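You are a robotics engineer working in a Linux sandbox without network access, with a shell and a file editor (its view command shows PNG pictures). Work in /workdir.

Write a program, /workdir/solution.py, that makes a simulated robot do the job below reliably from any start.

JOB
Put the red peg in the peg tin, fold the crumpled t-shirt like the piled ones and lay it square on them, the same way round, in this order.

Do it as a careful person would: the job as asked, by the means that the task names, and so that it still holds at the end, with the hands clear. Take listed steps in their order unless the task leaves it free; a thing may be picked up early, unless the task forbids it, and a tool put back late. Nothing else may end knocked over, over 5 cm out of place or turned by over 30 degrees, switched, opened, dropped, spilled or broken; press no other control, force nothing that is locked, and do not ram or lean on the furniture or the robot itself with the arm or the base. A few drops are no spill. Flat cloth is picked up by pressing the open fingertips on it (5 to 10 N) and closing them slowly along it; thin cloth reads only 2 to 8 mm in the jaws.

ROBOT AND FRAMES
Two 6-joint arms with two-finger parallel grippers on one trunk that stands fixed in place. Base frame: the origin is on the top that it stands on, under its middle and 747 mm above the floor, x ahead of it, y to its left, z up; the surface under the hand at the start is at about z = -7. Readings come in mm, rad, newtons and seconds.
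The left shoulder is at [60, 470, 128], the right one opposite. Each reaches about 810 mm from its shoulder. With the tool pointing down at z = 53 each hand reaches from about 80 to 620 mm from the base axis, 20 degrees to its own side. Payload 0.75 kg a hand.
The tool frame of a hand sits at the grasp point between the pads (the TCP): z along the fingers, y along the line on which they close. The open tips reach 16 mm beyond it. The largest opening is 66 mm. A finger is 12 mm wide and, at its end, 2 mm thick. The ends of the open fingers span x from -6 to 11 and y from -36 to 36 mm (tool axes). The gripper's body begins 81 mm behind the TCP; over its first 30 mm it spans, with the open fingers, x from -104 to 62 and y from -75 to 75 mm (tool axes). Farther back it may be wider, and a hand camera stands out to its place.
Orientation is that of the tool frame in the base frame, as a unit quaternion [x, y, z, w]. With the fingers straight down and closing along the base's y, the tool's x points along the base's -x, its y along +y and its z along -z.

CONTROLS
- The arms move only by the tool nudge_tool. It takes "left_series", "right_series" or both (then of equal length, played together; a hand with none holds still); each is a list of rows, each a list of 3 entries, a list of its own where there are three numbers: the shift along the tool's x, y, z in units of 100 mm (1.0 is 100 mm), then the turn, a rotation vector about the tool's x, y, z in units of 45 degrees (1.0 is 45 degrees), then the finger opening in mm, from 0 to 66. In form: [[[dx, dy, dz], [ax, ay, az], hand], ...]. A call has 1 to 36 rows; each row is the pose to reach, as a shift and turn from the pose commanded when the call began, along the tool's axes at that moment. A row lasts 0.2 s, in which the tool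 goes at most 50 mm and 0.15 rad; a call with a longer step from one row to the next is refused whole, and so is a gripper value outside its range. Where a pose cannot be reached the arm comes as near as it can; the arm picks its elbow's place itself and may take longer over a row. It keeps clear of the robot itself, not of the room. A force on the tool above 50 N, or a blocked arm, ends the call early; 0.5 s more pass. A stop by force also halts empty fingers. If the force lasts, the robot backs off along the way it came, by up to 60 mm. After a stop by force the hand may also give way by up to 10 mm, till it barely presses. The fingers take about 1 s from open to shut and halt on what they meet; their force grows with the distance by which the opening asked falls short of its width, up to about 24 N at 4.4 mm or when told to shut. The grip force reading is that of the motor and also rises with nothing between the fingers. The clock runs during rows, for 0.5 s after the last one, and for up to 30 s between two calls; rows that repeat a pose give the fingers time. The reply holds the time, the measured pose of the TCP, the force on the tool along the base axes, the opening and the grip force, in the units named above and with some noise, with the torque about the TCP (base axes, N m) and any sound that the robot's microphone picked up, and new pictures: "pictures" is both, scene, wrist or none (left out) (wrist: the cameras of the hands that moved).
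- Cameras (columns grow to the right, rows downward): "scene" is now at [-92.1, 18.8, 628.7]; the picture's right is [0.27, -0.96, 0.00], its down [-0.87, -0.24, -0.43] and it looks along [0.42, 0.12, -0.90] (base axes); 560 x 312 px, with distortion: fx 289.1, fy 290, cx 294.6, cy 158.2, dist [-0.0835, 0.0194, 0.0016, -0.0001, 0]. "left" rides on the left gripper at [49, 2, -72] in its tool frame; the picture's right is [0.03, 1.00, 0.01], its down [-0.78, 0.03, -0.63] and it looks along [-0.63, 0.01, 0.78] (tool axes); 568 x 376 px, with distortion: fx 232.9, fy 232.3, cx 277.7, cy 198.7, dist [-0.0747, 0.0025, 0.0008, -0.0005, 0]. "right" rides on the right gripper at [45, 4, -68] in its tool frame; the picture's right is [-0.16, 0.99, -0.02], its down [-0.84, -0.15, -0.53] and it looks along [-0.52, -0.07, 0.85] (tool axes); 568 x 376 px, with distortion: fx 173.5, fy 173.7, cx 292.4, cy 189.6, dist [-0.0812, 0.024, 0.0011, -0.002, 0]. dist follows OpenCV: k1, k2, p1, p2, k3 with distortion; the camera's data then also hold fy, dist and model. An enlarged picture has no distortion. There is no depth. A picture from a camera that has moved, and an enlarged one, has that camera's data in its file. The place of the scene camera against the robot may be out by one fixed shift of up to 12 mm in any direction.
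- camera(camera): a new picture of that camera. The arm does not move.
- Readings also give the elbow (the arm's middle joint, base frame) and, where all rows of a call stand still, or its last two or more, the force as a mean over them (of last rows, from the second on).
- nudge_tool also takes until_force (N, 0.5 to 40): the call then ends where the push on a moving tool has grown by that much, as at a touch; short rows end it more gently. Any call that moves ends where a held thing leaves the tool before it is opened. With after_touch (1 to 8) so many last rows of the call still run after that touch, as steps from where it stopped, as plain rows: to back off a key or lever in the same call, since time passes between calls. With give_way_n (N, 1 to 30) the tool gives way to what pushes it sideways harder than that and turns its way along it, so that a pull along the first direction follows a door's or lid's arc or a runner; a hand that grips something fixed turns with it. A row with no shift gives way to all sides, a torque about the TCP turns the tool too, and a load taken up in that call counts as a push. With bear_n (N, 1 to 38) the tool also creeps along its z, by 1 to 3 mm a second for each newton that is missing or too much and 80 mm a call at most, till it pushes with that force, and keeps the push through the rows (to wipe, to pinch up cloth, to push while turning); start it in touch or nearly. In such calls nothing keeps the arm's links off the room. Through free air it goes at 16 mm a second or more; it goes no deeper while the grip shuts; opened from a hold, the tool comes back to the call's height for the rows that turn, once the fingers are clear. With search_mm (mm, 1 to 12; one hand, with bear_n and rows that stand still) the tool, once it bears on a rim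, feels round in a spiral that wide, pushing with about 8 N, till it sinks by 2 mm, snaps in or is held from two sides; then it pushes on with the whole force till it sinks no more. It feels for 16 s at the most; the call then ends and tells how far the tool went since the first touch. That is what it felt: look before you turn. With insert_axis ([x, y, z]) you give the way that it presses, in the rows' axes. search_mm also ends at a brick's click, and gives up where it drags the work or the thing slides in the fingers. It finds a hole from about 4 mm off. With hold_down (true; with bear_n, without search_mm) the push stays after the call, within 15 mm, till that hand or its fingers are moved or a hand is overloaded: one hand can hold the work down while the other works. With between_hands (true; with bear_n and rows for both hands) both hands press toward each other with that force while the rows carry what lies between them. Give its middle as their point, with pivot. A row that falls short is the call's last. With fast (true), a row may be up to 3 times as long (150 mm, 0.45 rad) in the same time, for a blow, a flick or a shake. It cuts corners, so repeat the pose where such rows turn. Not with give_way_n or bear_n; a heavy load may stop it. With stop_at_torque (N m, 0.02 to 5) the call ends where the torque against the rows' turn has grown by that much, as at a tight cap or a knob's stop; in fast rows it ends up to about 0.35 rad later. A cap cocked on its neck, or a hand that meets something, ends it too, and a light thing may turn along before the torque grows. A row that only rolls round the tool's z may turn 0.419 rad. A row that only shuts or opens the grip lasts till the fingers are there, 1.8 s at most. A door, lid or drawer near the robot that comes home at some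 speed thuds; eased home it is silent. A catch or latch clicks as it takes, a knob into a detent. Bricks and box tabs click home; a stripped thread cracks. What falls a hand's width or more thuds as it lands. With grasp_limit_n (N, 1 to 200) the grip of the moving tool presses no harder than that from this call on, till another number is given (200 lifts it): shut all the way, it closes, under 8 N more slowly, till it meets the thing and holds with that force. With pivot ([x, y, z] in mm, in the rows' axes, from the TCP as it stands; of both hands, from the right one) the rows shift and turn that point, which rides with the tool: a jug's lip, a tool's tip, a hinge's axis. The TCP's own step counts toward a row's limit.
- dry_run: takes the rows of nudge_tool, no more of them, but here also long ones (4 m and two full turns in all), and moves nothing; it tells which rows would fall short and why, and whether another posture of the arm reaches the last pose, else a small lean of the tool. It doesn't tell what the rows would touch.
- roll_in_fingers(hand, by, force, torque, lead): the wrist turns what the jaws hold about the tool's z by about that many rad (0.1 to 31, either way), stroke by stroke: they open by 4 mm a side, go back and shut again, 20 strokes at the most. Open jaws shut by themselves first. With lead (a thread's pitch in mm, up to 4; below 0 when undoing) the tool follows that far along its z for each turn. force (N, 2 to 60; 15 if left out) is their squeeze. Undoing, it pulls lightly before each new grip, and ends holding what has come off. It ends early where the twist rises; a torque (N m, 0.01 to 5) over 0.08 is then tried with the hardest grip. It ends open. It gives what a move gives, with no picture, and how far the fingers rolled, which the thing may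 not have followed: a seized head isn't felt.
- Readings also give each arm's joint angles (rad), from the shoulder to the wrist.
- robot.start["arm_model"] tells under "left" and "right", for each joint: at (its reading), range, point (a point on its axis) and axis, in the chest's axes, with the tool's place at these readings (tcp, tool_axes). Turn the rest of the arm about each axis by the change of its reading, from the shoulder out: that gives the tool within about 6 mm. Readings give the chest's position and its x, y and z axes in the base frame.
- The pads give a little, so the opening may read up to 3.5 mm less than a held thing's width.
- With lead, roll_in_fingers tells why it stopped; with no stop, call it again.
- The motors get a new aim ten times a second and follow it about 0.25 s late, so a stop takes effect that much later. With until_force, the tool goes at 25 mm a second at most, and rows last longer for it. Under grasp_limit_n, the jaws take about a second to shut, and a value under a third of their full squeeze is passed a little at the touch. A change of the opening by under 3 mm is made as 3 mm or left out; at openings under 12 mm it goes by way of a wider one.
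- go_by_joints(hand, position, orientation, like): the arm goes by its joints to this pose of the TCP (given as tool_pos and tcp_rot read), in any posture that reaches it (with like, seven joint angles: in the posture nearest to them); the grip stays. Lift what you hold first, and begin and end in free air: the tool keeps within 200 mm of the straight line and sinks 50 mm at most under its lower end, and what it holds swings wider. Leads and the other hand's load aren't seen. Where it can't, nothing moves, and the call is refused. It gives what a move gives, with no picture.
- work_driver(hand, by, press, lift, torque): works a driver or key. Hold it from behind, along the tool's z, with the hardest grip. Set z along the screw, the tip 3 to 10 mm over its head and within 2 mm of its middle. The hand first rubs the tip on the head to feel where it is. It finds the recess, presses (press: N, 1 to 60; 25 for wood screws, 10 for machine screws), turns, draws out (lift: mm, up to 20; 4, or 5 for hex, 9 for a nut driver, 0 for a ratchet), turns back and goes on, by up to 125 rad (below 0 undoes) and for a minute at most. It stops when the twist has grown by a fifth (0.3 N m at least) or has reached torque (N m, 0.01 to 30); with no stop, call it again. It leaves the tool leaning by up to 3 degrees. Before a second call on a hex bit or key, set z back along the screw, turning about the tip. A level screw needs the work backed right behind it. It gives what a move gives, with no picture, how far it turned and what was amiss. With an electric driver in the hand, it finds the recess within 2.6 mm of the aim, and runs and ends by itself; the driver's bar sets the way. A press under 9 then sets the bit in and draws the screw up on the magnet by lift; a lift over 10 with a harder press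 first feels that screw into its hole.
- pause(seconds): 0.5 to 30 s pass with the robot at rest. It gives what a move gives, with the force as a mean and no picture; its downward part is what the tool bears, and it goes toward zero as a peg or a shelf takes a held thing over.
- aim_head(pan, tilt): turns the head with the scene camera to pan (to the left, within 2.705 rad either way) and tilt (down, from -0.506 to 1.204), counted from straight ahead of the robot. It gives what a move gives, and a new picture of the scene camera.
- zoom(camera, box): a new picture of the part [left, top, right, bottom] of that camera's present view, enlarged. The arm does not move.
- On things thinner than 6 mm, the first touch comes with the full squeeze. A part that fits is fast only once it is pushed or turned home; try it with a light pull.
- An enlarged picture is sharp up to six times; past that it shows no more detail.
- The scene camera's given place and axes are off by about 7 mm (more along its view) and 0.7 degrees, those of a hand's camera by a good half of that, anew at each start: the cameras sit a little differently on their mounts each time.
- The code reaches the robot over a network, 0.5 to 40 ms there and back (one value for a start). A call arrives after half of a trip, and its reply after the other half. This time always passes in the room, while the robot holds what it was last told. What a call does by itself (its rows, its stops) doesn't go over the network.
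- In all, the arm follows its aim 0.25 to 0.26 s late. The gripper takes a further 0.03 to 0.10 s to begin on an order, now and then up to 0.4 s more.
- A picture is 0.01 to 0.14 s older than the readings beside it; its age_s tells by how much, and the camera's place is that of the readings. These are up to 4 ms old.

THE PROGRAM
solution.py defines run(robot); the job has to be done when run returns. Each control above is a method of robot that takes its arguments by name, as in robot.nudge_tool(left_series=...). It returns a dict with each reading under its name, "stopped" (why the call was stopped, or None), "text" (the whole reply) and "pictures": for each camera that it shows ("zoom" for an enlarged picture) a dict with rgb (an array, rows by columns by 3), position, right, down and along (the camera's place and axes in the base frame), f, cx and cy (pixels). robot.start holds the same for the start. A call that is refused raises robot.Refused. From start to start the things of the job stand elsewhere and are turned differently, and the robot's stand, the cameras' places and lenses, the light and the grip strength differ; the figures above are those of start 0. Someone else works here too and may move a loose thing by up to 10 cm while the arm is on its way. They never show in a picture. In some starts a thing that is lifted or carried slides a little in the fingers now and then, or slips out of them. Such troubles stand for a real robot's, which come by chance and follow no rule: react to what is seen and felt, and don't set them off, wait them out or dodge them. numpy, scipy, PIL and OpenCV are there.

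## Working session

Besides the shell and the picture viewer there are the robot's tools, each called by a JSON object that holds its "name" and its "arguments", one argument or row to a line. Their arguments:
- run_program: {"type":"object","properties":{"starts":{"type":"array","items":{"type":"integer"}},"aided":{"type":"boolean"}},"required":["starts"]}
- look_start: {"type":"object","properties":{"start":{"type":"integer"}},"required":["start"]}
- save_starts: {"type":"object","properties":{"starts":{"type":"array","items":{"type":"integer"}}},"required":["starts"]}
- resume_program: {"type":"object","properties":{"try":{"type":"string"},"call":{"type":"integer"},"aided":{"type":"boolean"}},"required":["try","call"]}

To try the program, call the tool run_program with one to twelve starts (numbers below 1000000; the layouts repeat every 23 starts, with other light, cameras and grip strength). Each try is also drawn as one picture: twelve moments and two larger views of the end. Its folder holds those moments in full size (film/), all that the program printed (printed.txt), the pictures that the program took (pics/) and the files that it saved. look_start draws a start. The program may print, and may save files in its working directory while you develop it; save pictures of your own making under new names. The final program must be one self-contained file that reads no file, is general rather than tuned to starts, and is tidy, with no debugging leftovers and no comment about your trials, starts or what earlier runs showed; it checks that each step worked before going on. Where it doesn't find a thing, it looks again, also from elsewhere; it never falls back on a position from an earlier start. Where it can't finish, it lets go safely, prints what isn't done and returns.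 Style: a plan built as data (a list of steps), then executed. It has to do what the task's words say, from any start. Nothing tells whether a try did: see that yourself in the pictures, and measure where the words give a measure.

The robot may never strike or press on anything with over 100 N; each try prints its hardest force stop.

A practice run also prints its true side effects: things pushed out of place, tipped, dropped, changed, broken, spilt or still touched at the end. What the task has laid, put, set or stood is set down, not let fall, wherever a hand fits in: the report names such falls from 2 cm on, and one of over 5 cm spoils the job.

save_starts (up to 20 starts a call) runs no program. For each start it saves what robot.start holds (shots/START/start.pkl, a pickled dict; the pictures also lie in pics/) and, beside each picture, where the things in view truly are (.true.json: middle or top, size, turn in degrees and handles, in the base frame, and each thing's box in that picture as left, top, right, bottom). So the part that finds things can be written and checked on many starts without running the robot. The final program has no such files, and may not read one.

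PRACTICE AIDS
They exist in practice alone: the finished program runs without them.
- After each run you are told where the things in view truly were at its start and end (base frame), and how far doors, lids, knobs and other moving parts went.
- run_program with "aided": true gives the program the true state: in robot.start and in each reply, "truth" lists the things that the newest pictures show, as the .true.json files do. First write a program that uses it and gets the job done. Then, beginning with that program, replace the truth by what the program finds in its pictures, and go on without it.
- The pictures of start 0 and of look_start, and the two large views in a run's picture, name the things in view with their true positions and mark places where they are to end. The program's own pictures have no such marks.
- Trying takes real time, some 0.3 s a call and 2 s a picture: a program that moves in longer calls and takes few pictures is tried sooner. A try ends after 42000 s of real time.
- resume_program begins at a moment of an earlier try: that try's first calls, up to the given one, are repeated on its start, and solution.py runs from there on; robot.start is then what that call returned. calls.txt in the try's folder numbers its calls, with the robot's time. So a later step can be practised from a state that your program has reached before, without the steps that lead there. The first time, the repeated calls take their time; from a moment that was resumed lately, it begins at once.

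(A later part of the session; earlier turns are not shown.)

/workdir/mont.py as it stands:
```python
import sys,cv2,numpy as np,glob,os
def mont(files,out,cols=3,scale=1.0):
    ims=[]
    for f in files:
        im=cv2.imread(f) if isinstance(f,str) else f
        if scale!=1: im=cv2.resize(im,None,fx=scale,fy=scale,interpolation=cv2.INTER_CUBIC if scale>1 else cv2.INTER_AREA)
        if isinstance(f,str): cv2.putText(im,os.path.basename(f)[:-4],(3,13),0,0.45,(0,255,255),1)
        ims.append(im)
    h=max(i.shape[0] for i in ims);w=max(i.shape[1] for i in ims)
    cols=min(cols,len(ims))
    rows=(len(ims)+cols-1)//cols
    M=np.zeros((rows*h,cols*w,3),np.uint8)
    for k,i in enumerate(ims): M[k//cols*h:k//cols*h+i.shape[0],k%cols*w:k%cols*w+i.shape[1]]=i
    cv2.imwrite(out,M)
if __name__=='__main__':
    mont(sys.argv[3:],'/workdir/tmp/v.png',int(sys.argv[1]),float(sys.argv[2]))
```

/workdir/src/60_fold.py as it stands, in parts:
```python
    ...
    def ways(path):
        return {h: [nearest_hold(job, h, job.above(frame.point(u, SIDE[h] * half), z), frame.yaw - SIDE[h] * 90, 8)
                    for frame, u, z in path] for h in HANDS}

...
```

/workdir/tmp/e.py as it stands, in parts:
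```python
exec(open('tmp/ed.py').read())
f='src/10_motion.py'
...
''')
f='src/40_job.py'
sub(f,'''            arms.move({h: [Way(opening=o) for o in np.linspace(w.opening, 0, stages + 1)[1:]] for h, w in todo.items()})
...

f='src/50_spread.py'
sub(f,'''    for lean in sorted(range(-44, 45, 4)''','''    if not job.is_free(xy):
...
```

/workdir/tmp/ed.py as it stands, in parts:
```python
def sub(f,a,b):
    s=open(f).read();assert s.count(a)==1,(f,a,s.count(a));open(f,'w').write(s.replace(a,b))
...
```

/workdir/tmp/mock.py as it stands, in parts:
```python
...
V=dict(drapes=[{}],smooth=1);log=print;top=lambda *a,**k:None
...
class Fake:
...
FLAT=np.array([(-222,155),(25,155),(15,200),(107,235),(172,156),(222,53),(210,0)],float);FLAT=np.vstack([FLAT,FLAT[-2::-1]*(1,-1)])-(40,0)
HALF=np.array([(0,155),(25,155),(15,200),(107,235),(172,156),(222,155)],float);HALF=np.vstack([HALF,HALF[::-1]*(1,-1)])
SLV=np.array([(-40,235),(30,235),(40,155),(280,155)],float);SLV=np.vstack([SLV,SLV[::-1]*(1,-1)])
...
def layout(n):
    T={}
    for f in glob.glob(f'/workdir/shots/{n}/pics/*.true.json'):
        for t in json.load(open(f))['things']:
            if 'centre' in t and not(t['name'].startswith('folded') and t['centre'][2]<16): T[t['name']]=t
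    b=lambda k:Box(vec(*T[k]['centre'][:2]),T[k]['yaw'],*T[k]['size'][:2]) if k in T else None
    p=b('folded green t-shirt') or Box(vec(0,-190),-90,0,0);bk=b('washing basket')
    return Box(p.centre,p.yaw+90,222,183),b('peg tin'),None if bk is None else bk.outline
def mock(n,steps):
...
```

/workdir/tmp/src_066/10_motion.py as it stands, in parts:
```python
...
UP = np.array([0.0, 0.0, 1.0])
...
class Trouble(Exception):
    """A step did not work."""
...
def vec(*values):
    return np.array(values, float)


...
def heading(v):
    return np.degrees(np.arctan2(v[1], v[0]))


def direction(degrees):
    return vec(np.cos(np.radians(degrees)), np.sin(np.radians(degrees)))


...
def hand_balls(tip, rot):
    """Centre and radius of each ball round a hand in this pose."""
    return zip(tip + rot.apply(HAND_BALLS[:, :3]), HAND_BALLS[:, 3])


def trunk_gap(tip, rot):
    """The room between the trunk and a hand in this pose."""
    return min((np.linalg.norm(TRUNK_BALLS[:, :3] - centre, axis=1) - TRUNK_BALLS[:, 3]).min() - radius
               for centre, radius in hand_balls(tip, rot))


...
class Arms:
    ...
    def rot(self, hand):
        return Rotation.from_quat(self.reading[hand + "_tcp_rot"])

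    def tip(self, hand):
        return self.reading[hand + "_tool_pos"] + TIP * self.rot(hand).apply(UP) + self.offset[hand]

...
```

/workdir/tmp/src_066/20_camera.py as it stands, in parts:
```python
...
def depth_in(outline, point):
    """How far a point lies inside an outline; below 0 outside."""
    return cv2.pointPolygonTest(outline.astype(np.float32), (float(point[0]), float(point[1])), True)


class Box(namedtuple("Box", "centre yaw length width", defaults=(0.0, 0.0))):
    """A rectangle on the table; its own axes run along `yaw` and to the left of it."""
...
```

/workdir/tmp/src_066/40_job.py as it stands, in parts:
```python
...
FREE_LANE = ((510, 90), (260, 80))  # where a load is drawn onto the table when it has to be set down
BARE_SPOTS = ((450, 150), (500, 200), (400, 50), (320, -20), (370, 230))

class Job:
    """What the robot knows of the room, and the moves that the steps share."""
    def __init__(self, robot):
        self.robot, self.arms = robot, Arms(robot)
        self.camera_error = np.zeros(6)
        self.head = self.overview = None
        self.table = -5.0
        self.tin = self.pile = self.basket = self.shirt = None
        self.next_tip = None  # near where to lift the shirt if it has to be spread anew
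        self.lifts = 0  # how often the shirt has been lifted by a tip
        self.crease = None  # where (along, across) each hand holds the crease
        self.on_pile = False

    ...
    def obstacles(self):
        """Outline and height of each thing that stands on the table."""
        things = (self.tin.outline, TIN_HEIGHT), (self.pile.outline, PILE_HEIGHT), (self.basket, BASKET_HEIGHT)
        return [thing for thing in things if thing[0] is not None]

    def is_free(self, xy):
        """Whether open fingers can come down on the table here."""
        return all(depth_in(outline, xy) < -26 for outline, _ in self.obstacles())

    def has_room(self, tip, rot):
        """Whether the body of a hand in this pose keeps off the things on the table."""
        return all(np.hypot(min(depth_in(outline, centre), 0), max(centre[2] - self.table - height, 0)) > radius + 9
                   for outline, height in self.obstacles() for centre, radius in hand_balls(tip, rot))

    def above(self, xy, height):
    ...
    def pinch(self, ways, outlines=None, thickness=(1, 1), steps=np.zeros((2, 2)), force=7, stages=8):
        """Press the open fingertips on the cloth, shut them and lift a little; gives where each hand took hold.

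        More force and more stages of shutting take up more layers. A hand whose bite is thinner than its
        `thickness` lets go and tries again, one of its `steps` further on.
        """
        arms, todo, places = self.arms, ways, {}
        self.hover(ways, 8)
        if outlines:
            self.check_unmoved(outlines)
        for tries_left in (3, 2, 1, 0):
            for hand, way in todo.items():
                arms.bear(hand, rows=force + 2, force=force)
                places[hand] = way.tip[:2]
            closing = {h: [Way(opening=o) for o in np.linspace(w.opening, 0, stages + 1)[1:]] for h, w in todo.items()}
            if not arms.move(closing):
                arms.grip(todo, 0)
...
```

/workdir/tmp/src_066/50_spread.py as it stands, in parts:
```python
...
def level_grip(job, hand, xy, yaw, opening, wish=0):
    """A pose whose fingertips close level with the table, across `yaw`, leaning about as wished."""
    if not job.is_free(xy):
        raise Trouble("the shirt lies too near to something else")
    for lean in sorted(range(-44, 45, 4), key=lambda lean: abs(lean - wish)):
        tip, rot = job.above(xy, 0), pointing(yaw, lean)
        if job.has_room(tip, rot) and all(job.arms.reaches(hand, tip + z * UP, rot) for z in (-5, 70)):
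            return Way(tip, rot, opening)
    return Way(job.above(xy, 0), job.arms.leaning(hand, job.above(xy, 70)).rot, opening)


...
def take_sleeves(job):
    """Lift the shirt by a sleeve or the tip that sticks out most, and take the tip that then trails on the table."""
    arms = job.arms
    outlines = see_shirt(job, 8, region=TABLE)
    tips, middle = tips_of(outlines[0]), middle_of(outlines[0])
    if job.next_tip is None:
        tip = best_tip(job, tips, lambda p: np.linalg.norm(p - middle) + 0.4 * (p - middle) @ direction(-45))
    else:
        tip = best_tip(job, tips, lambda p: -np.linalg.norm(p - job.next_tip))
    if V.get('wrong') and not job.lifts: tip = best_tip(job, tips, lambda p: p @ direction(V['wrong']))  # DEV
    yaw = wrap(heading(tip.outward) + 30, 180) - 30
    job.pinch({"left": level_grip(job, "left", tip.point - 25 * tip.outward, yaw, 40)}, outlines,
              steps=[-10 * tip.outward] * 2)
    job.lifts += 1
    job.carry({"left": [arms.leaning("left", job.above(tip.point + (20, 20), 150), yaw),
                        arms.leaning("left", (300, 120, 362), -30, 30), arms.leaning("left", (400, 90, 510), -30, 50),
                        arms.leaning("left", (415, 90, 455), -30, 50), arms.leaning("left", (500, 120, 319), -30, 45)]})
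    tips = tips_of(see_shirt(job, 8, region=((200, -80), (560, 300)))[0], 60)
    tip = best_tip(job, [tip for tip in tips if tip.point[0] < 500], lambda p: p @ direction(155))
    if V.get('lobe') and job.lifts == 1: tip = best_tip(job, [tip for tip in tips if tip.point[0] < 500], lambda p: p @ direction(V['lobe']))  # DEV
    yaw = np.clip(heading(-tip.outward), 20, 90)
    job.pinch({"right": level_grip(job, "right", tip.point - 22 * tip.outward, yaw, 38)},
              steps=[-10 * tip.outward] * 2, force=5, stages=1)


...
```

```bash
cd /workdir && cat tmp/lobe.py && cat tmp/sq.py && cat dev/f3.py && cat dev/dbg.py && cat mk.sh fin.py
```

```text
src=open('/workdir/ev10.py').read();exec(src[:src.index("if __name__")])
ims=[];bad=('544','579','607')
D=sorted([d for r in('060','063','066') for d in glob.glob(f'runs/{r}_start*')],key=lambda d:(d[-3:] not in bad,d))
for d in D[:21]:
    P=[pic(f) for f in zooms(d)[24:29]];p=next(p for p in P if np.linalg.norm(Picture(p).on_level(vec(280,156),-4)-(370,110))<45 and p['f']>500)
    v=View(Picture(p),((200,-80),(560,300)),-4);o=loose_cloth(v,Box(vec(30,-220),0,228,188),8)[0]
    tips=[t for t in tips_of(o,60) if t.point[0]<500];t=max(tips,key=lambda t:t.point@direction(155));yaw=np.clip(heading(-t.outward),20,90);g=t.point-22*t.outward
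    k=1.3;uv=np.dstack(np.mgrid[120:-50:-1/k,70:-100:-1/k]);xy=g+uv
    im=cv2.remap(p['rgb'][:,:,::-1],v.picture.project(np.dstack([xy,np.full(xy.shape[:2],4)])).astype('float32'),None,cv2.INTER_CUBIC);im=np.clip(im*130./np.median(im[...,1][:120,60:130]),0,255).astype('uint8')
    px=lambda q:(int((70-(q-g)[1])*k),int((120-(q-g)[0])*k))
    for s in(-19,19): c=g+s*direction(yaw+90);cv2.line(im,px(c-6*direction(yaw)),px(c+6*direction(yaw)),(0,0,255),2)
    for q in tips: cv2.circle(im,px(q.point),2,(255,0,255),-1)
    cv2.putText(im,d[-3:]+(' BAD' if d[-3:] in bad else ''),(3,14),0,.5,(0,255,255));ims.append(im)
mont.mont(ims,'tmp/v.png',7)
src=open('/workdir/ev10.py').read();exec(src[:src.index("if __name__")])
import re
def finals():
    out=[]
    for d in sorted(glob.glob('runs/0[56][0-9]_start*')):
        run=int(d[5:8])
        if run<57 or run in(58,59): continue
        ks=sorted(glob.glob(d+'/k_*_final.pkl'))
        try:
            if ks:
                (data,reg),T,st=pickle.load(open(ks[-1],'rb'));J=st[0];out.append((d[5:8]+'_'+d[-3:],data,J['camera_error'],tuple(J['pile'][1]),J['table'],T))
            elif not os.path.exists(d+'/log.txt') and 'Not done' not in open(d+'/printed.txt').read():
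                P,Q,pile,tab=frames(d);out.append((d[5:8]+'_'+d[-3:],Q[-1],np.zeros(6),tuple(pile),tab,None))
        except Exception as e: print(d,e)
    return out
if len(sys.argv)>1 and sys.argv[1]=='new': pickle.dump(finals(),open('tmp/finals.pkl','wb'))
R=[]
for name,data,err,pile,tab,T in pickle.load(open('tmp/finals.pkl','rb')):
    pile=Box(*pile);v=View(Picture(data,err),around(pile.centre,190),tab);o=[o for o in v.footprints(v.cloth(),63) if area(o)>1000]
    b=Box.around(o[0]);L=pile.local(o[0]);size=np.ptp(L,axis=0);s=Shape(o,pile)
    ext=lambda sh:vec(s.end(1,-94,94,sh),-s.end(-1,-94,94,sh),s.side('left',-114,114,sh),s.side('right',-114,114,sh))
    e=ext(97);k=ext(60)
    cut=[ (k[i]+k[j]-(L@(a,c)).max())/2**.5 for i,a in((0,1),(1,-1)) for j,c in((2,1),(3,-1))]
    fill=area(o[0])/size.prod();fb=area(o[0])/b.length/b.width
    uv=np.dstack(np.mgrid[150:-150:-1/.7,135:-135:-1/.7]);xy=pile.centre+uv@pile.axes
    im=cv2.remap(data['rgb'][:,:,::-1],v.picture.project(np.dstack([xy,np.full(xy.shape[:2],tab+63)])).astype('float32'),None,cv2.INTER_CUBIC)
    cv2.putText(im,f'{name} {fill:.3f} {fb:.3f}',(2,12),0,.42,(0,255,255));cv2.putText(im,str(np.round(cut).astype(int))+str(np.round(e-k).astype(int)).replace('  ',' '),(2,205),0,.4,(0,255,255))
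    R.append((fill,fb,name,im,cut))
R.sort(key=lambda r:r[0]);print(len(R),np.percentile([r[0] for r in R],(0,5,10,15,25,50,75,100)).round(3).tolist())
mont.mont([r[3] for r in R[:32]],'tmp/v.png',8)
S={n:{} for n in range(565,577)}
def run(robot):
    V.update(cap=330);V.update(S[START]);log(V)
    J=begin(robot)
    PLAN[-2]=PLAN[-2]._replace(tries=1)
    if V.get('flip'):
        k=[s.do for s in PLAN].index(turn_face_up);PLAN.insert(k,PLAN[k])
    execute(J,PLAN)
    if J.on_pile: inspect(J)

import os,time,pickle,glob,traceback
np.set_printoptions(precision=1,suppress=True,linewidth=200)
T0=time.time();LOG=open('log.txt','w');TRUTH={};NCALL=[0];REC=[];JOB=[None];NS=[0]
START=int(os.getcwd().split('start')[-1].split('_')[0])
def log(*a): print(*a,file=LOG,flush=True)
class Spy:
    def __init__(s,r):
        s.r=r;s.Refused=r.Refused;s.start=r.start;s.note(r.start)
    def note(s,r):
        for t in r.get('truth',[]):
            if 'centre' in t: TRUTH[t['name']+('2' if t['name'].startswith('folded') and t['centre'][2]<16 else '')]=t
    def __getattr__(s,n):
        def f(**k):
            r=getattr(s.r,n)(**k);NCALL[0]+=1;s.note(r);J=JOB[0]
            if n in('nudge_tool','go_by_joints') and J:
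                hs=[h for h in HANDS if h+'_series' in k or k.get('hand')==h];old=J.arms.reading;J.arms.reading=r
                ex=[l[:110] for l in r['text'].split('\n') if not l.startswith(('left_','right_','chest','head','t:','left joints','right joints','stops so'))]
                st=[f.name for f in traceback.extract_stack()[:-1] if f.name not in('play','move','<module>','run','go','_run_code','_run_module_code','run_path','_run_module_as_main')]
                log(f"#{NCALL[0]} t={r['t']}",'>'.join(st[-2:]),*[f"{h[0]}{J.arms.tip(h).round().astype(int)} o{r[h+'_opening']} F{np.round(r[h+'_contact_force']).astype(int)}" for h in hs],ex or '');J.arms.reading=old
            return r
        return f
def shirt(): return TRUTH.get('green t-shirt')
def tshirt(msg=''):
    t=shirt()
    if t: log('   shirt',msg,np.array(t['own_corners']+[t['neck']]).astype(int).tolist(),t['lies_open'],t['top_z'])
def keep(name,obj):
    NS[0]+=1;pickle.dump((obj,dict(TRUTH),state(JOB[0])),open(f'k_{NS[0]:02d}_{name}.pkl','wb'))
def top(v,name,z=3,lines=(),pts=()):
    im=v.above(v.picture.rgb[:,:,::-1],z).astype('uint8');px=lambda q:np.round((np.asarray(q)[...,:2]-v.low)/GRID).astype('int32')[...,::-1]
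    for a in range(-100,700,100):
        for c in range(-400,500,100): cv2.circle(im,px(vec(a,c)).tolist(),2 if a==300 or c==0 else 1,(255,255,0),-1)
    t=shirt()
    for q in (t['own_corners']+[t['neck']] if t else ()): cv2.circle(im,px(q).tolist(),2,(0,0,255),-1)
    for l in lines: cv2.polylines(im,[px(l)],True,(0,255,255),1)
    for q in pts: cv2.circle(im,px(q).tolist(),3,(255,0,255),1)
    keep(name,(v.picture.data,(v.low,v.xy[-1,-1]+1)));cv2.imwrite(f'top_{NS[0]:02d}_{name}.png',im[::-1,::-1]);tshirt(name)
def state(J):
    A=J.arms
    return ({k:(('Box',tuple(v)) if isinstance(v,Box) else v) for k,v in J.__dict__.items() if k not in('robot','arms')},{h:tuple(w) for h,w in A.aim.items()},A.offset,{k:v for k,v in A.reading.items() if k not in('pictures','truth')},NCALL[0])
def mark(J,name):
    J.arms.reading=J.robot.pause(seconds=0.5);r=J.arms.reading
    pickle.dump(state(J),open('/workdir/aims/s%d_%.0f_%d.pkl'%(START,r['t']*10,time.time()*1000),'wb'));log(f'== {name}: resume at call {NCALL[0]} t={r["t"]} real={time.time()-T0:.0f}')
def begin(robot):
    robot=Spy(robot);r=robot.start
    if 'arm_model' not in r: r['arm_model']=pickle.load(open('/workdir/shots/0/start.pkl','rb'))['arm_model']
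    J=JOB[0]=Job(robot)
    for f in sorted(glob.glob('/workdir/aims/s%d_*'%START),key=os.path.getmtime) if r['t']>0 else ():
        d,aim,off,q,n=pickle.load(open(f,'rb'))
        if abs(q['t']-r['t'])<0.35 and all(np.abs(np.array(q[h+'_tool_pos'])-r[h+'_tool_pos']).max()<1.5 for h in HANDS):
            J.__dict__.update({k:(Box(*v[1]) if isinstance(v,tuple) and len(v)==2 and isinstance(v[0],str) else v) for k,v in d.items()});J.arms.aim={h:Way(*w) for h,w in aim.items()};J.arms.offset=off;NCALL[0]=n;log('restored',n)
    return J
def go(J,*steps):
    for s in steps:
        for i in range(3):
            try: s(J);break
            except Trouble as e:
                print('TROUBLE',s.__name__,e);log('TROUBLE',s.__name__,e);mark(J,'trouble')
                if i==2 or max(J.arms.tip(h)[2] for h in HANDS)>40: return False
                J.arms.grip(HANDS,30);J.park()
        mark(J,s.__name__)
    return True
V={}
def profile(job,shape):
    r=lambda x:int(round(x)) if np.isfinite(x) else -1
    us=range(int(shape.points[:,0].min()),int(shape.points[:,0].max())-15,30)
    log('   prof',np.round(job.shirt.centre),round(job.shirt.yaw,1),*[h[0]+str([r(shape.side(h,u,u+30)) for u in us]) for h in HANDS],*[str([r(shape.end(w,v-15,v+15)) for v in (130,90,53,0,-53,-90,-130)]) for w in (1,-1)])
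def inspect(J):
    A=J.arms;P=J.pile._replace(yaw=wrap(J.pile.yaw,180));h='left';xy=vec(max(P.point(200,0)[0],200),P.centre[1]+170);b=heading(P.centre-xy)
    for lean in (65,70,60,75,55,50,40,35):
        if A.reaches(h,J.above(xy,115),pointing(b,lean,b)): break
    A.move({h:[Way(at(xy+(60,90),190),pointing(b+30,10,b),66),Way(J.above(xy+(20,20),150),pointing(b,lean,b)),Way(J.above(xy,115))]})
    d=J.robot.camera(camera=h)['pictures'][h];c=Picture(d).project(J.above(P.centre,50))
    c=np.clip(c,(140,93),(428,283))
    im=J.robot.zoom(camera=h,box=[c[0]-139,c[1]-92,c[0]+139,c[1]+92])['pictures']['zoom']['rgb']
    A.move({h:[Way(J.above(xy+(20,20),150)),Way(at(xy+(60,90),190),pointing(b+30,10,b))]});J.park([h])
    NS[0]+=1;cv2.imwrite(f'top_{NS[0]:02d}_side.png',cv2.resize(im[::-1,::-1,::-1],(420,278),interpolation=cv2.INTER_AREA))
def scan(J,name):
    A=J.arms;h='right';P=J.pile;D=[];rot=pointing(P.yaw+90)
    for u,v in ((-40,-40),(0,0),(40,-40)):
        A.move({h:[Way(J.above(P.point(u-12,v-12),260),rot,66),Way(J.above(P.point(u,v),260))]},pictures='wrist' if not D else 'none')
        if not D: size=A.reading['pictures'][h]['rgb'].shape;d=A.reading['pictures'][h];w=min(d['f']*1.05,260);t=max(d['cy']-1.05*w,0)
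        D.append(J.robot.zoom(camera=h,box=[d['cx']-w,t,d['cx']+w,t+2*w*size[0]/size[1]])['pictures']['zoom'])
    J.park([h]);keep(name,D)
def pat(J):
    A=J.arms;P=J.pile;h='right'
    def note(n): J.view(around(P.centre,190));log('   pat',n,shirt()['top_z']-J.table,shirt()['centre'][2]-J.table)
    note('before')
    for u,v in ((55,-60),(-55,-60),(-70,0),(-55,55)):
        A.move({h:[Way(J.above(P.point(u,v),135),pointing(P.yaw+90),56),Way(J.above(P.point(u,v),88))]})
        A.bear(h,rows=14,force=9);A.move({h:Way(A.aim[h].tip+70*UP)})
    J.park([h]);note('after')
cat src/[0-8]*.py dev/dbg.py dev/$1.py > solution.py; python3 -m py_compile solution.py
import glob,re,sys,ast
s=''.join(open(f).read() for f in sorted(glob.glob('/workdir/src/[0-8]*.py')))
s=''.join(l for l in s.splitlines(True) if '# DEV' not in l)
s=re.sub(r"V\.get\('\w+', (\([^()]*\)|[^()]*)\)",r"\1",s)
for i,l in enumerate(s.split('\n')):
    if len(l)>120: print('long',i+1,len(l),l.strip()[:70])
    if re.search(r'\bV\b|\blog\(|\btop\(|traceback|View\.best',l) and 'np.log' not in l: print('dev',i+1,l)
t=ast.parse(s)
names=[n.name for n in ast.walk(t) if isinstance(n,(ast.FunctionDef,ast.ClassDef))]+[x.id for n in t.body if isinstance(n,ast.Assign) for x in ast.walk(n.targets[0]) if isinstance(x,ast.Name)]
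for n in names:
    if len(re.findall(r'\b'+n+r'\b',s))<2 and n not in('run','__init__'): print('unused',n)
open(sys.argv[1] if len(sys.argv)>1 else '/workdir/solution.py','w').write(s);print(s.count('\n'),'lines')
```

View /workdir/tmp/v.png

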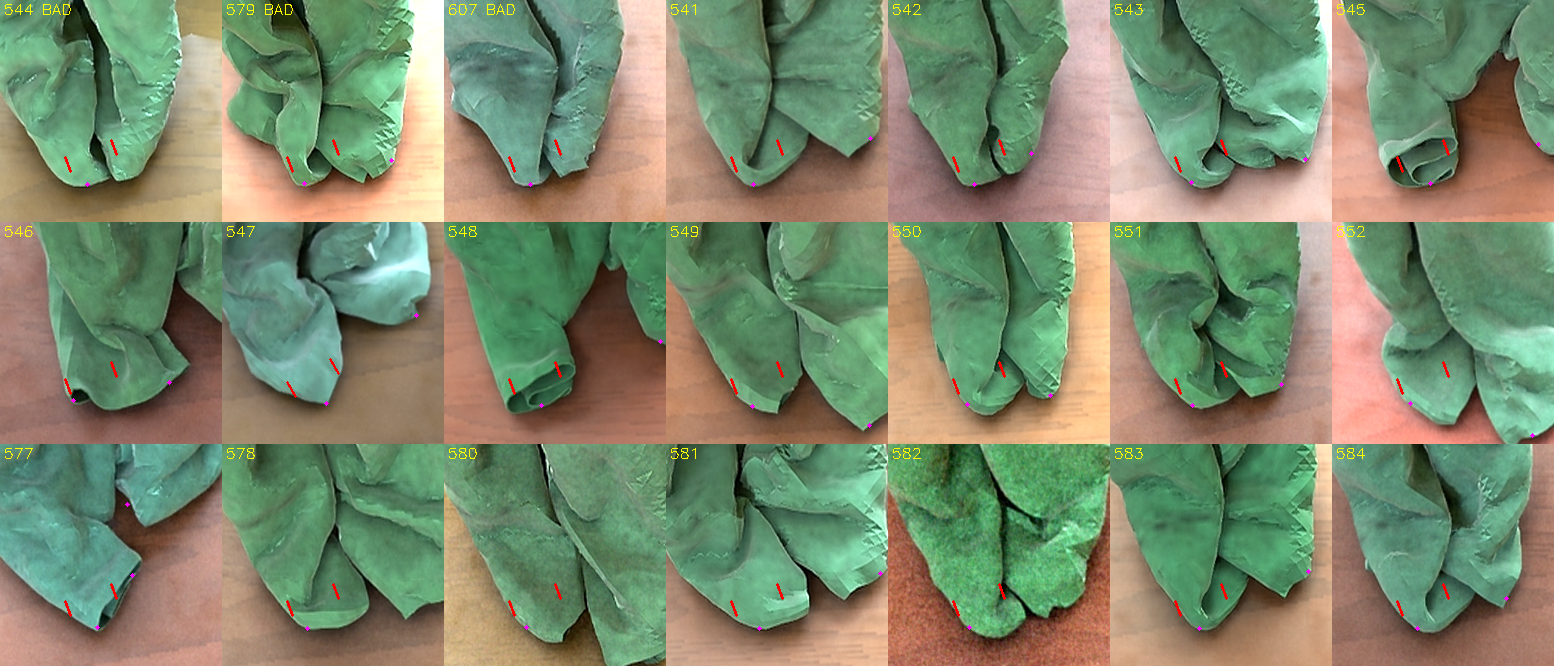

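```bash
cd /workdir && cp -r src tmp/src_066b && cat > tmp/e67.py <<'EOF'
exec(open('tmp/ed.py').read())
f='src/50_spread.py'
sub(f,'''    job.pinch({"right": level_grip(job, "right", tip.point - 22 * tip.outward, yaw, 38)},
              steps=[-10 * tip.outward] * 2, force=5, stages=1)
''','''    place = tip.point - 23 * tip.outward + V.get('aside', 9) * direction(yaw + 90)  # clear of the hem, which trails to its right
    job.pinch({"right": level_grip(job, "right", place, yaw, V.get('lobe_bite', 31))}, steps=[-10 * tip.outward] * 2, force=5, stages=1)
''')
sub(f,'raise Trouble("the shirt lies too near to something else")','raise Trouble("the fingers cannot get at the shirt where it lies")')
f='src/40_job.py'
sub(f,'''        self.lifts = 0  # how often the shirt has been lifted by a tip
''','''        self.lifts = 0  # how often the shirt has been lifted by a tip
        self.misses = []  # where the fingers have gone in vain since they last took hold
''')
sub(f,'''        """Whether open fingers can come down on the table here."""
        return all(depth_in(outline, xy) < -26 for outline, _ in self.obstacles())
''','''        """Whether open fingers can come down on the table here, and have not missed here twice."""
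        return (all(depth_in(outline, xy) < -26 for outline, _ in self.obstacles())
                and sum(np.linalg.norm(xy - miss) < 20 for miss in self.misses) < 2)
''')
sub(f,'''        """Whether the body of a hand in this pose keeps off the things on the table."""
        return all(np.hypot(min(depth_in(outline, centre), 0), max(centre[2] - self.table - height, 0)) > radius + 9
                   for outline, height in self.obstacles() for centre, radius in hand_balls(tip, rot))
''','''        """Whether the body of a hand in this pose keeps off the things on the table and the robot's own feet."""
        feet = [(Box(shoulder[:2], 45, *ARM_FOOT).outline, shoulder[2]) for shoulder in self.arms.shoulder.values()]
        return trunk_gap(tip, rot) > 9 and all(
            np.hypot(min(depth_in(outline, centre), 0), max(centre[2] - self.table - height, 0)) > radius + 9
            for outline, height in self.obstacles() + feet for centre, radius in hand_balls(tip, rot))
''')
sub(f,'''BARE_SPOTS = (''','''ARM_FOOT = (185.0, 185.0)  # the square round a shoulder that a hand has to keep out of
BARE_SPOTS = (''')
sub(f,'''        arms, todo, places = self.arms, ways, {}
''','''        arms, todo, places = self.arms, ways, {}
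        self.misses += [way.tip[:2] for way in ways.values()]
''')
sub(f,'''        self.next_tip = None
        return places''','''        self.next_tip, self.misses = None, []
        return places''')
EOF
python3 tmp/e67.py; cat runs/066_start607/printed.txt; grep -n "" runs/066_start607/calls.txt | sed -n 95,125p | cut -c1-260; cat tmp/m1.py | head -70
```

```text
open_hem: the shirt has not opened
take_sleeves: a hand did not get to its place
take_sleeves: a hand did not get to its place
take_sleeves: a hand did not get to its place
take_sleeves: a hand did not get to its place
take_sleeves: a hand did not get to its place
take_sleeves: a hand did not get to its place
Not done: folding the t-shirt neatly onto the pile
Not done: checking that the red peg is still in the tin
95:95 139.8 s nudge_tool
96:96 140.8 s nudge_tool
97:97 142.1 s nudge_tool
98:98 145.6 s nudge_tool
99:99 145.6 s zoom
100:100 149.4 s nudge_tool
101:101 150.1 s nudge_tool
102:102 151.0 s nudge_tool
103:103 152.5 s nudge_tool
104:104 156.0 s nudge_tool
105:105 156.0 s zoom
106:106 159.8 s nudge_tool
107:107 160.5 s nudge_tool
108:108 161.4 s nudge_tool
109:109 162.9 s nudge_tool
110:110 166.6 s nudge_tool
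111:111 166.6 s zoom
112:112 170.3 s nudge_tool
113:113 171.1 s nudge_tool
114:114 172.0 s nudge_tool
115:115 173.5 s nudge_tool
116:116 177.0 s nudge_tool
exec(open('/workdir/tmp/mock.py').read())
import time
log=lambda *a:a[0] in("short","tilt") and print(*a)
V['all']=len(sys.argv)==2
for n in map(int,sys.argv[1:]):
    t=time.time();print('#####',n,layout(n)[0][:2]);mock(n,[(lay_by_sleeves,SLV),(take_hem,SLV),(lay_by_hem,SLV),(turn_face_up,SLV),(fold_in_half,FLAT),(smooth_shoulders,HALF),(take_crease,HALF),(lay_on_pile,HALF),(pat_packet,HALF),(clear_pile,HALF)]);print(round(time.time()-t,1))
```

```bash
cd /workdir && cat tmp/mock.py | head -80; cat tmp/base.py
```

```text
exec(open('/workdir/tmp/base.py').read())
import traceback
V=dict(drapes=[{}],smooth=1);log=print;top=lambda *a,**k:None
src=open('/workdir/dev/dbg.py').read();exec(src[src.index('def profile'):])
class Fake:
    class Refused(Exception): pass
    def __init__(s): s.start=pickle.load(open('/workdir/shots/0/start.pkl','rb'));s.r=dict(s.start,stopped=None,text='');s.J=None
    def pause(s,**k): return s.r
    def dry_run(s,**k): return dict(s.r,text='all rows can be reached')
    def nudge_tool(s,**k):
        r=dict(s.r);A=s.J.arms;B={}
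        for h in HANDS:
            if h+'_series' not in k: continue
            P,R=vec(*s.r[h+'_tool_pos']),Rotation.from_quat(s.r[h+'_tcp_rot']);Q=[];lp=P
            for d,a,o in k[h+'_series']:
                p=P+R.apply(vec(*d)*100);q=R*Rotation.from_rotvec(vec(*a)*np.pi/4);assert np.linalg.norm(p-lp)<50;lp=p
                t=p+TIP*q.apply(UP);Q.append(A.posture(h,t,q)+(trunk_gap(t,q),));B.setdefault(h,[]).append(t+q.apply(HAND_BALLS[:,:3]))
            Q=np.array(Q);r[h+'_tool_pos']=p;r[h+'_tcp_rot']=q.as_quat();r[h+"_opening"]=max(o,8);r[h+'_contact_force']=[0,0,0]
            if V.get('all') or Q[:,4].min()<10 or Q[:,0].max()>0.992 or len(Q)>1 and abs(np.diff(Q[:,1:4],axis=0)).max()>0.35 or abs(Q[:,1]).max()>2.4 or Q[:,2].min()<0.3 or abs(Q[:,3]).max()>2.8:
                print('  !',[f'{f.name}:{f.lineno}' for f in traceback.extract_stack() if 'src/' in f.filename][:2],h,p.round(),'str %.3f roll %.2f bend %.2f spin %.2f'%(Q[:,0].max(),abs(Q[:,1]).max(),Q[:,2].min(),abs(Q[:,3]).max()),'trunk',round(Q[:,4].min()),'step %.2f'%(abs(np.diff(Q[:,1:4],axis=0)).max() if len(Q)>1 else 0))
        if len(B)==2:
            g=(np.linalg.norm(np.array(B['left'])[:,:,None]-np.array(B['right'])[:,None],axis=-1)-HAND_BALLS[:,3:]-HAND_BALLS[:,3]).min()
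            if g<20: print('  !! hands',round(g),[f'{f.name}:{f.lineno}' for f in traceback.extract_stack() if 'src/' in f.filename][:2])
        s.r=r;return r

FLAT=np.array([(-222,155),(25,155),(15,200),(107,235),(172,156),(222,53),(210,0)],float);FLAT=np.vstack([FLAT,FLAT[-2::-1]*(1,-1)])-(40,0)
HALF=np.array([(0,155),(25,155),(15,200),(107,235),(172,156),(222,155)],float);HALF=np.vstack([HALF,HALF[::-1]*(1,-1)])
SLV=np.array([(-40,235),(30,235),(40,155),(280,155)],float);SLV=np.vstack([SLV,SLV[::-1]*(1,-1)])
def dense(P): return np.vstack([np.linspace(a,b,int(np.linalg.norm(a-b)/1.5),endpoint=False) for a,b in zip(P,np.roll(P,-1,0))])
def layout(n):
    T={}
    for f in glob.glob(f'/workdir/shots/{n}/pics/*.true.json'):
        for t in json.load(open(f))['things']:
            if 'centre' in t and not(t['name'].startswith('folded') and t['centre'][2]<16): T[t['name']]=t
    b=lambda k:Box(vec(*T[k]['centre'][:2]),T[k]['yaw'],*T[k]['size'][:2]) if k in T else None
    p=b('folded green t-shirt') or Box(vec(0,-190),-90,0,0);bk=b('washing basket')
    return Box(p.centre,p.yaw+90,222,183),b('peg tin'),None if bk is None else bk.outline
def mock(n,steps):
    global find_hem,see_shirt,find_pile,see_face,see_packet
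    see_packet=lambda j:(Shape([dense(Box(vec(0,0),0,228,2*V.get('w',76)).outline)],Box(vec(0,0),0)),vec(-15,0))
    R=Fake();J=R.J=Job(R);J.pile,J.tin,J.basket=layout(n);J.view=J.check_unmoved=lambda *a,**k:None;find_pile=lambda v:J.pile
    J.park();J.arms.grip(HANDS,0)
    for step,P in steps:
        see_shirt=lambda *a,**k:[J.shirt.centre+dense(P)@J.shirt.axes]
        see_face=lambda *a:(see_shirt(),None if P is SLV else J.shirt.point(50 if P is FLAT else 95,0))
        find_hem=lambda o,fr,w=0:[fr.point(280,v) for v in (150,-150)]
        if step is turn_face_up:
            see_face=lambda *a:([J.shirt.centre+(40,0)+dense(FLAT)@J.shirt.axes],None)
            see_shirt=lambda j,z,*a,**k:[J.shirt.centre+dense(P)@J.shirt.axes] if z==3 else [vec(335,80)+(dense(SLV)*(.4,.88))@Box(0,82).axes]
        try: step(J)
        except Trouble as e: print('TROUBLE',step.__name__,e);J.park()
        if V.get('all'): print('==',step.__name__,J.shirt)
import sys,glob,pickle,os,json
sys.path[:0]=['/workdir']
import mont
for f in sorted(glob.glob('/workdir/src/*.py')): exec(compile(open(f).read(),f,'exec'))
np.set_printoptions(precision=1,suppress=True,linewidth=200)
def load(f):
    (d,reg),T,st=pickle.load(open(f,'rb'));J=st[0]
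    return View(Picture(d,J['camera_error']),reg,J['table']),T,st
```

```bash
cd /workdir && cat > tmp/m7.py <<'EOF'
exec(open('/workdir/tmp/mock.py').read())
log=lambda *a:None
new=Job.has_room
def both(self,tip,rot):
    old=all(np.hypot(min(depth_in(outline, centre), 0), max(centre[2] - self.table - height, 0)) > radius + 9 for outline, height in self.obstacles() for centre, radius in hand_balls(tip, rot))
    n=new(self,tip,rot)
    if n!=old: print('  differs',[f.name for f in traceback.extract_stack() if 'src/' in f.filename][:2],tip.round(),round(trunk_gap(tip,rot)))
    return n
Job.has_room=both
for n in range(23):
    mock(n,[(lay_by_sleeves,SLV),(take_hem,SLV),(lay_by_hem,SLV),(turn_face_up,SLV),(fold_in_half,FLAT),(smooth_shoulders,HALF),(take_crease,HALF)])
R=Fake();J=R.J=Job(R);J.pile,J.tin,J.basket=layout(607%23)
for xy in ((160,330),(140,300),(180,340),(120,320),(200,350),(100,280),(110,60),(90,0)):
  for yaw in (-30,0,30,60,90,120,149):
    try:
        w=level_grip(J,'left',vec(*xy),yaw,40);print(xy,yaw,w.rot.apply(UP).round(2).tolist(),round(heading(w.rot.apply((-1,0,0)))),new(J,w.tip,w.rot))
    except Trouble as e: print(xy,yaw,e)
EOF
python3 tmp/m7.py 2>&1 | grep -v "still lies" | uniq -c | cut -c1-150 | head -100
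```

```text
      2   differs ['level_grip'] [160. 330.  -5.] 261
      1   differs ['level_grip'] [160. 330.  -5.] 262
      1   differs ['level_grip'] [160. 330.  -5.] 261
      1   differs ['level_grip'] [160. 330.  -5.] 262
      1   differs ['level_grip'] [160. 330.  -5.] 261
      1   differs ['level_grip'] [160. 330.  -5.] 263
      1 (160, 330) -30 [-0.24, 0.14, -0.96] -30 True
      1   differs ['level_grip'] [160. 330.  -5.] 270
      1   differs ['level_grip'] [160. 330.  -5.] 274
      1   differs ['level_grip'] [160. 330.  -5.] 265
      1 (160, 330) 0 [-0.14, 0.0, -0.99] 0 True
      1   differs ['level_grip'] [160. 330.  -5.] 264
      1   differs ['level_grip'] [160. 330.  -5.] 269
      1   differs ['level_grip'] [160. 330.  -5.] 258
      1   differs ['level_grip'] [160. 330.  -5.] 275
      1   differs ['level_grip'] [160. 330.  -5.] 253
      1   differs ['level_grip'] [160. 330.  -5.] 281
      1   differs ['level_grip'] [160. 330.  -5.] 249
      1   differs ['level_grip'] [160. 330.  -5.] 287
      1   differs ['level_grip'] [160. 330.  -5.] 244
      1   differs ['level_grip'] [160. 330.  -5.] 293
      1   differs ['level_grip'] [160. 330.  -5.] 241
      1   differs ['level_grip'] [160. 330.  -5.] 300
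      1   differs ['level_grip'] [160. 330.  -5.] 231
      1   differs ['level_grip'] [160. 330.  -5.] 307
      1   differs ['level_grip'] [160. 330.  -5.] 220
      1 (160, 330) 30 [-0.46, -0.26, -0.85] 30 True
      1   differs ['level_grip'] [160. 330.  -5.] 252
      1   differs ['level_grip'] [160. 330.  -5.] 259
      1   differs ['level_grip'] [160. 330.  -5.] 245
      1   differs ['level_grip'] [160. 330.  -5.] 267
      1   differs ['level_grip'] [160. 330.  -5.] 239
      1   differs ['level_grip'] [160. 330.  -5.] 274
      1   differs ['level_grip'] [160. 330.  -5.] 233
      1   differs ['level_grip'] [160. 330.  -5.] 282
      1   differs ['level_grip'] [160. 330.  -5.] 227
      1   differs ['level_grip'] [160. 330.  -5.] 289
      1   differs ['level_grip'] [160. 330.  -5.] 222
      1   differs ['level_grip'] [160. 330.  -5.] 297
      1   differs ['level_grip'] [160. 330.  -5.] 215
      1   differs ['level_grip'] [160. 330.  -5.] 305
      1   differs ['level_grip'] [160. 330.  -5.] 202
      1   differs ['level_grip'] [160. 330.  -5.] 313
      1 (160, 330) 60 [0.26, 0.46, -0.85] 60 True
      1   differs ['level_grip'] [160. 330.  -5.] 260
      1   differs ['level_grip'] [160. 330.  -5.] 266
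      1   differs ['level_grip'] [160. 330.  -5.] 254
      1   differs ['level_grip'] [160. 330.  -5.] 273
      1   differs ['level_grip'] [160. 330.  -5.] 249
      1   differs ['level_grip'] [160. 330.  -5.] 279
      1 (160, 330) 90 [0.0, 0.21, -0.98] 90 True
      1   differs ['level_grip'] [160. 330.  -5.] 272
      1   differs ['level_grip'] [160. 330.  -5.] 277
      1   differs ['level_grip'] [160. 330.  -5.] 268
      1   differs ['level_grip'] [160. 330.  -5.] 282
      1   differs ['level_grip'] [160. 330.  -5.] 263
      1   differs ['level_grip'] [160. 330.  -5.] 287
      1   differs ['level_grip'] [160. 330.  -5.] 258
      1   differs ['level_grip'] [160. 330.  -5.] 292
      1   differs ['level_grip'] [160. 330.  -5.] 297
      1   differs ['level_grip'] [160. 330.  -5.] 302
      1   differs ['level_grip'] [160. 330.  -5.] 307
      1   differs ['level_grip'] [160. 330.  -5.] 312
      1   differs ['level_grip'] [160. 330.  -5.] 316
      1   differs ['level_grip'] [160. 330.  -5.] 320
      1   differs ['level_grip'] [160. 330.  -5.] 325
      1 (160, 330) 120 [0.0, 0.0, -1.0] -54 False
      1   differs ['level_grip'] [160. 330.  -5.] 261
      1   differs ['level_grip'] [160. 330.  -5.] 262
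      1   differs ['level_grip'] [160. 330.  -5.] 261
      1   differs ['level_grip'] [160. 330.  -5.] 263
      1   differs ['level_grip'] [160. 330.  -5.] 261
      1   differs ['level_grip'] [160. 330.  -5.] 264
      1   differs ['level_grip'] [160. 330.  -5.] 260
      1   differs ['level_grip'] [160. 330.  -5.] 265
      1   differs ['level_grip'] [160. 330.  -5.] 260
      1   differs ['level_grip'] [160. 330.  -5.] 266
      1   differs ['level_grip'] [160. 330.  -5.] 267
      1   differs ['level_grip'] [160. 330.  -5.] 269
      1   differs ['level_grip'] [160. 330.  -5.] 270
      1   differs ['level_grip'] [160. 330.  -5.] 272
      1   differs ['level_grip'] [160. 330.  -5.] 273
      1   differs ['level_grip'] [160. 330.  -5.] 275
      1 (160, 330) 149 [0.0, 0.0, -1.0] -54 False
      2   differs ['level_grip'] [140. 300.  -5.] 225
      1   differs ['level_grip'] [140. 300.  -5.] 226
      1   differs ['level_grip'] [140. 300.  -5.] 225
      1   differs ['level_grip'] [140. 300.  -5.] 227
      1 (140, 300) -30 [-0.18, 0.1, -0.98] -30 True
      1 (140, 300) 0 [0.0, 0.0, -1.0] 0 True
      1   differs ['level_grip'] [140. 300.  -5.] 229
      1   differs ['level_grip'] [140. 300.  -5.] 234
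      1   differs ['level_grip'] [140. 300.  -5.] 224
      1   differs ['level_grip'] [140. 300.  -5.] 240
      1   differs ['level_grip'] [140. 300.  -5.] 219
      1   differs ['level_grip'] [140. 300.  -5.] 246
      1   differs ['level_grip'] [140. 300.  -5.] 214
      1 (140, 300) 30 [-0.24, -0.14, -0.96] 30 True
      1   differs ['level_grip'] [140. 300.  -5.] 217
      1   differs ['level_grip'] [140. 300.  -5.] 224
```

```bash
cd /workdir && python3 tmp/sq.py
```

```text
93 [0.819, 0.838, 0.859, 0.867, 0.877, 0.889, 0.9, 0.929]
```

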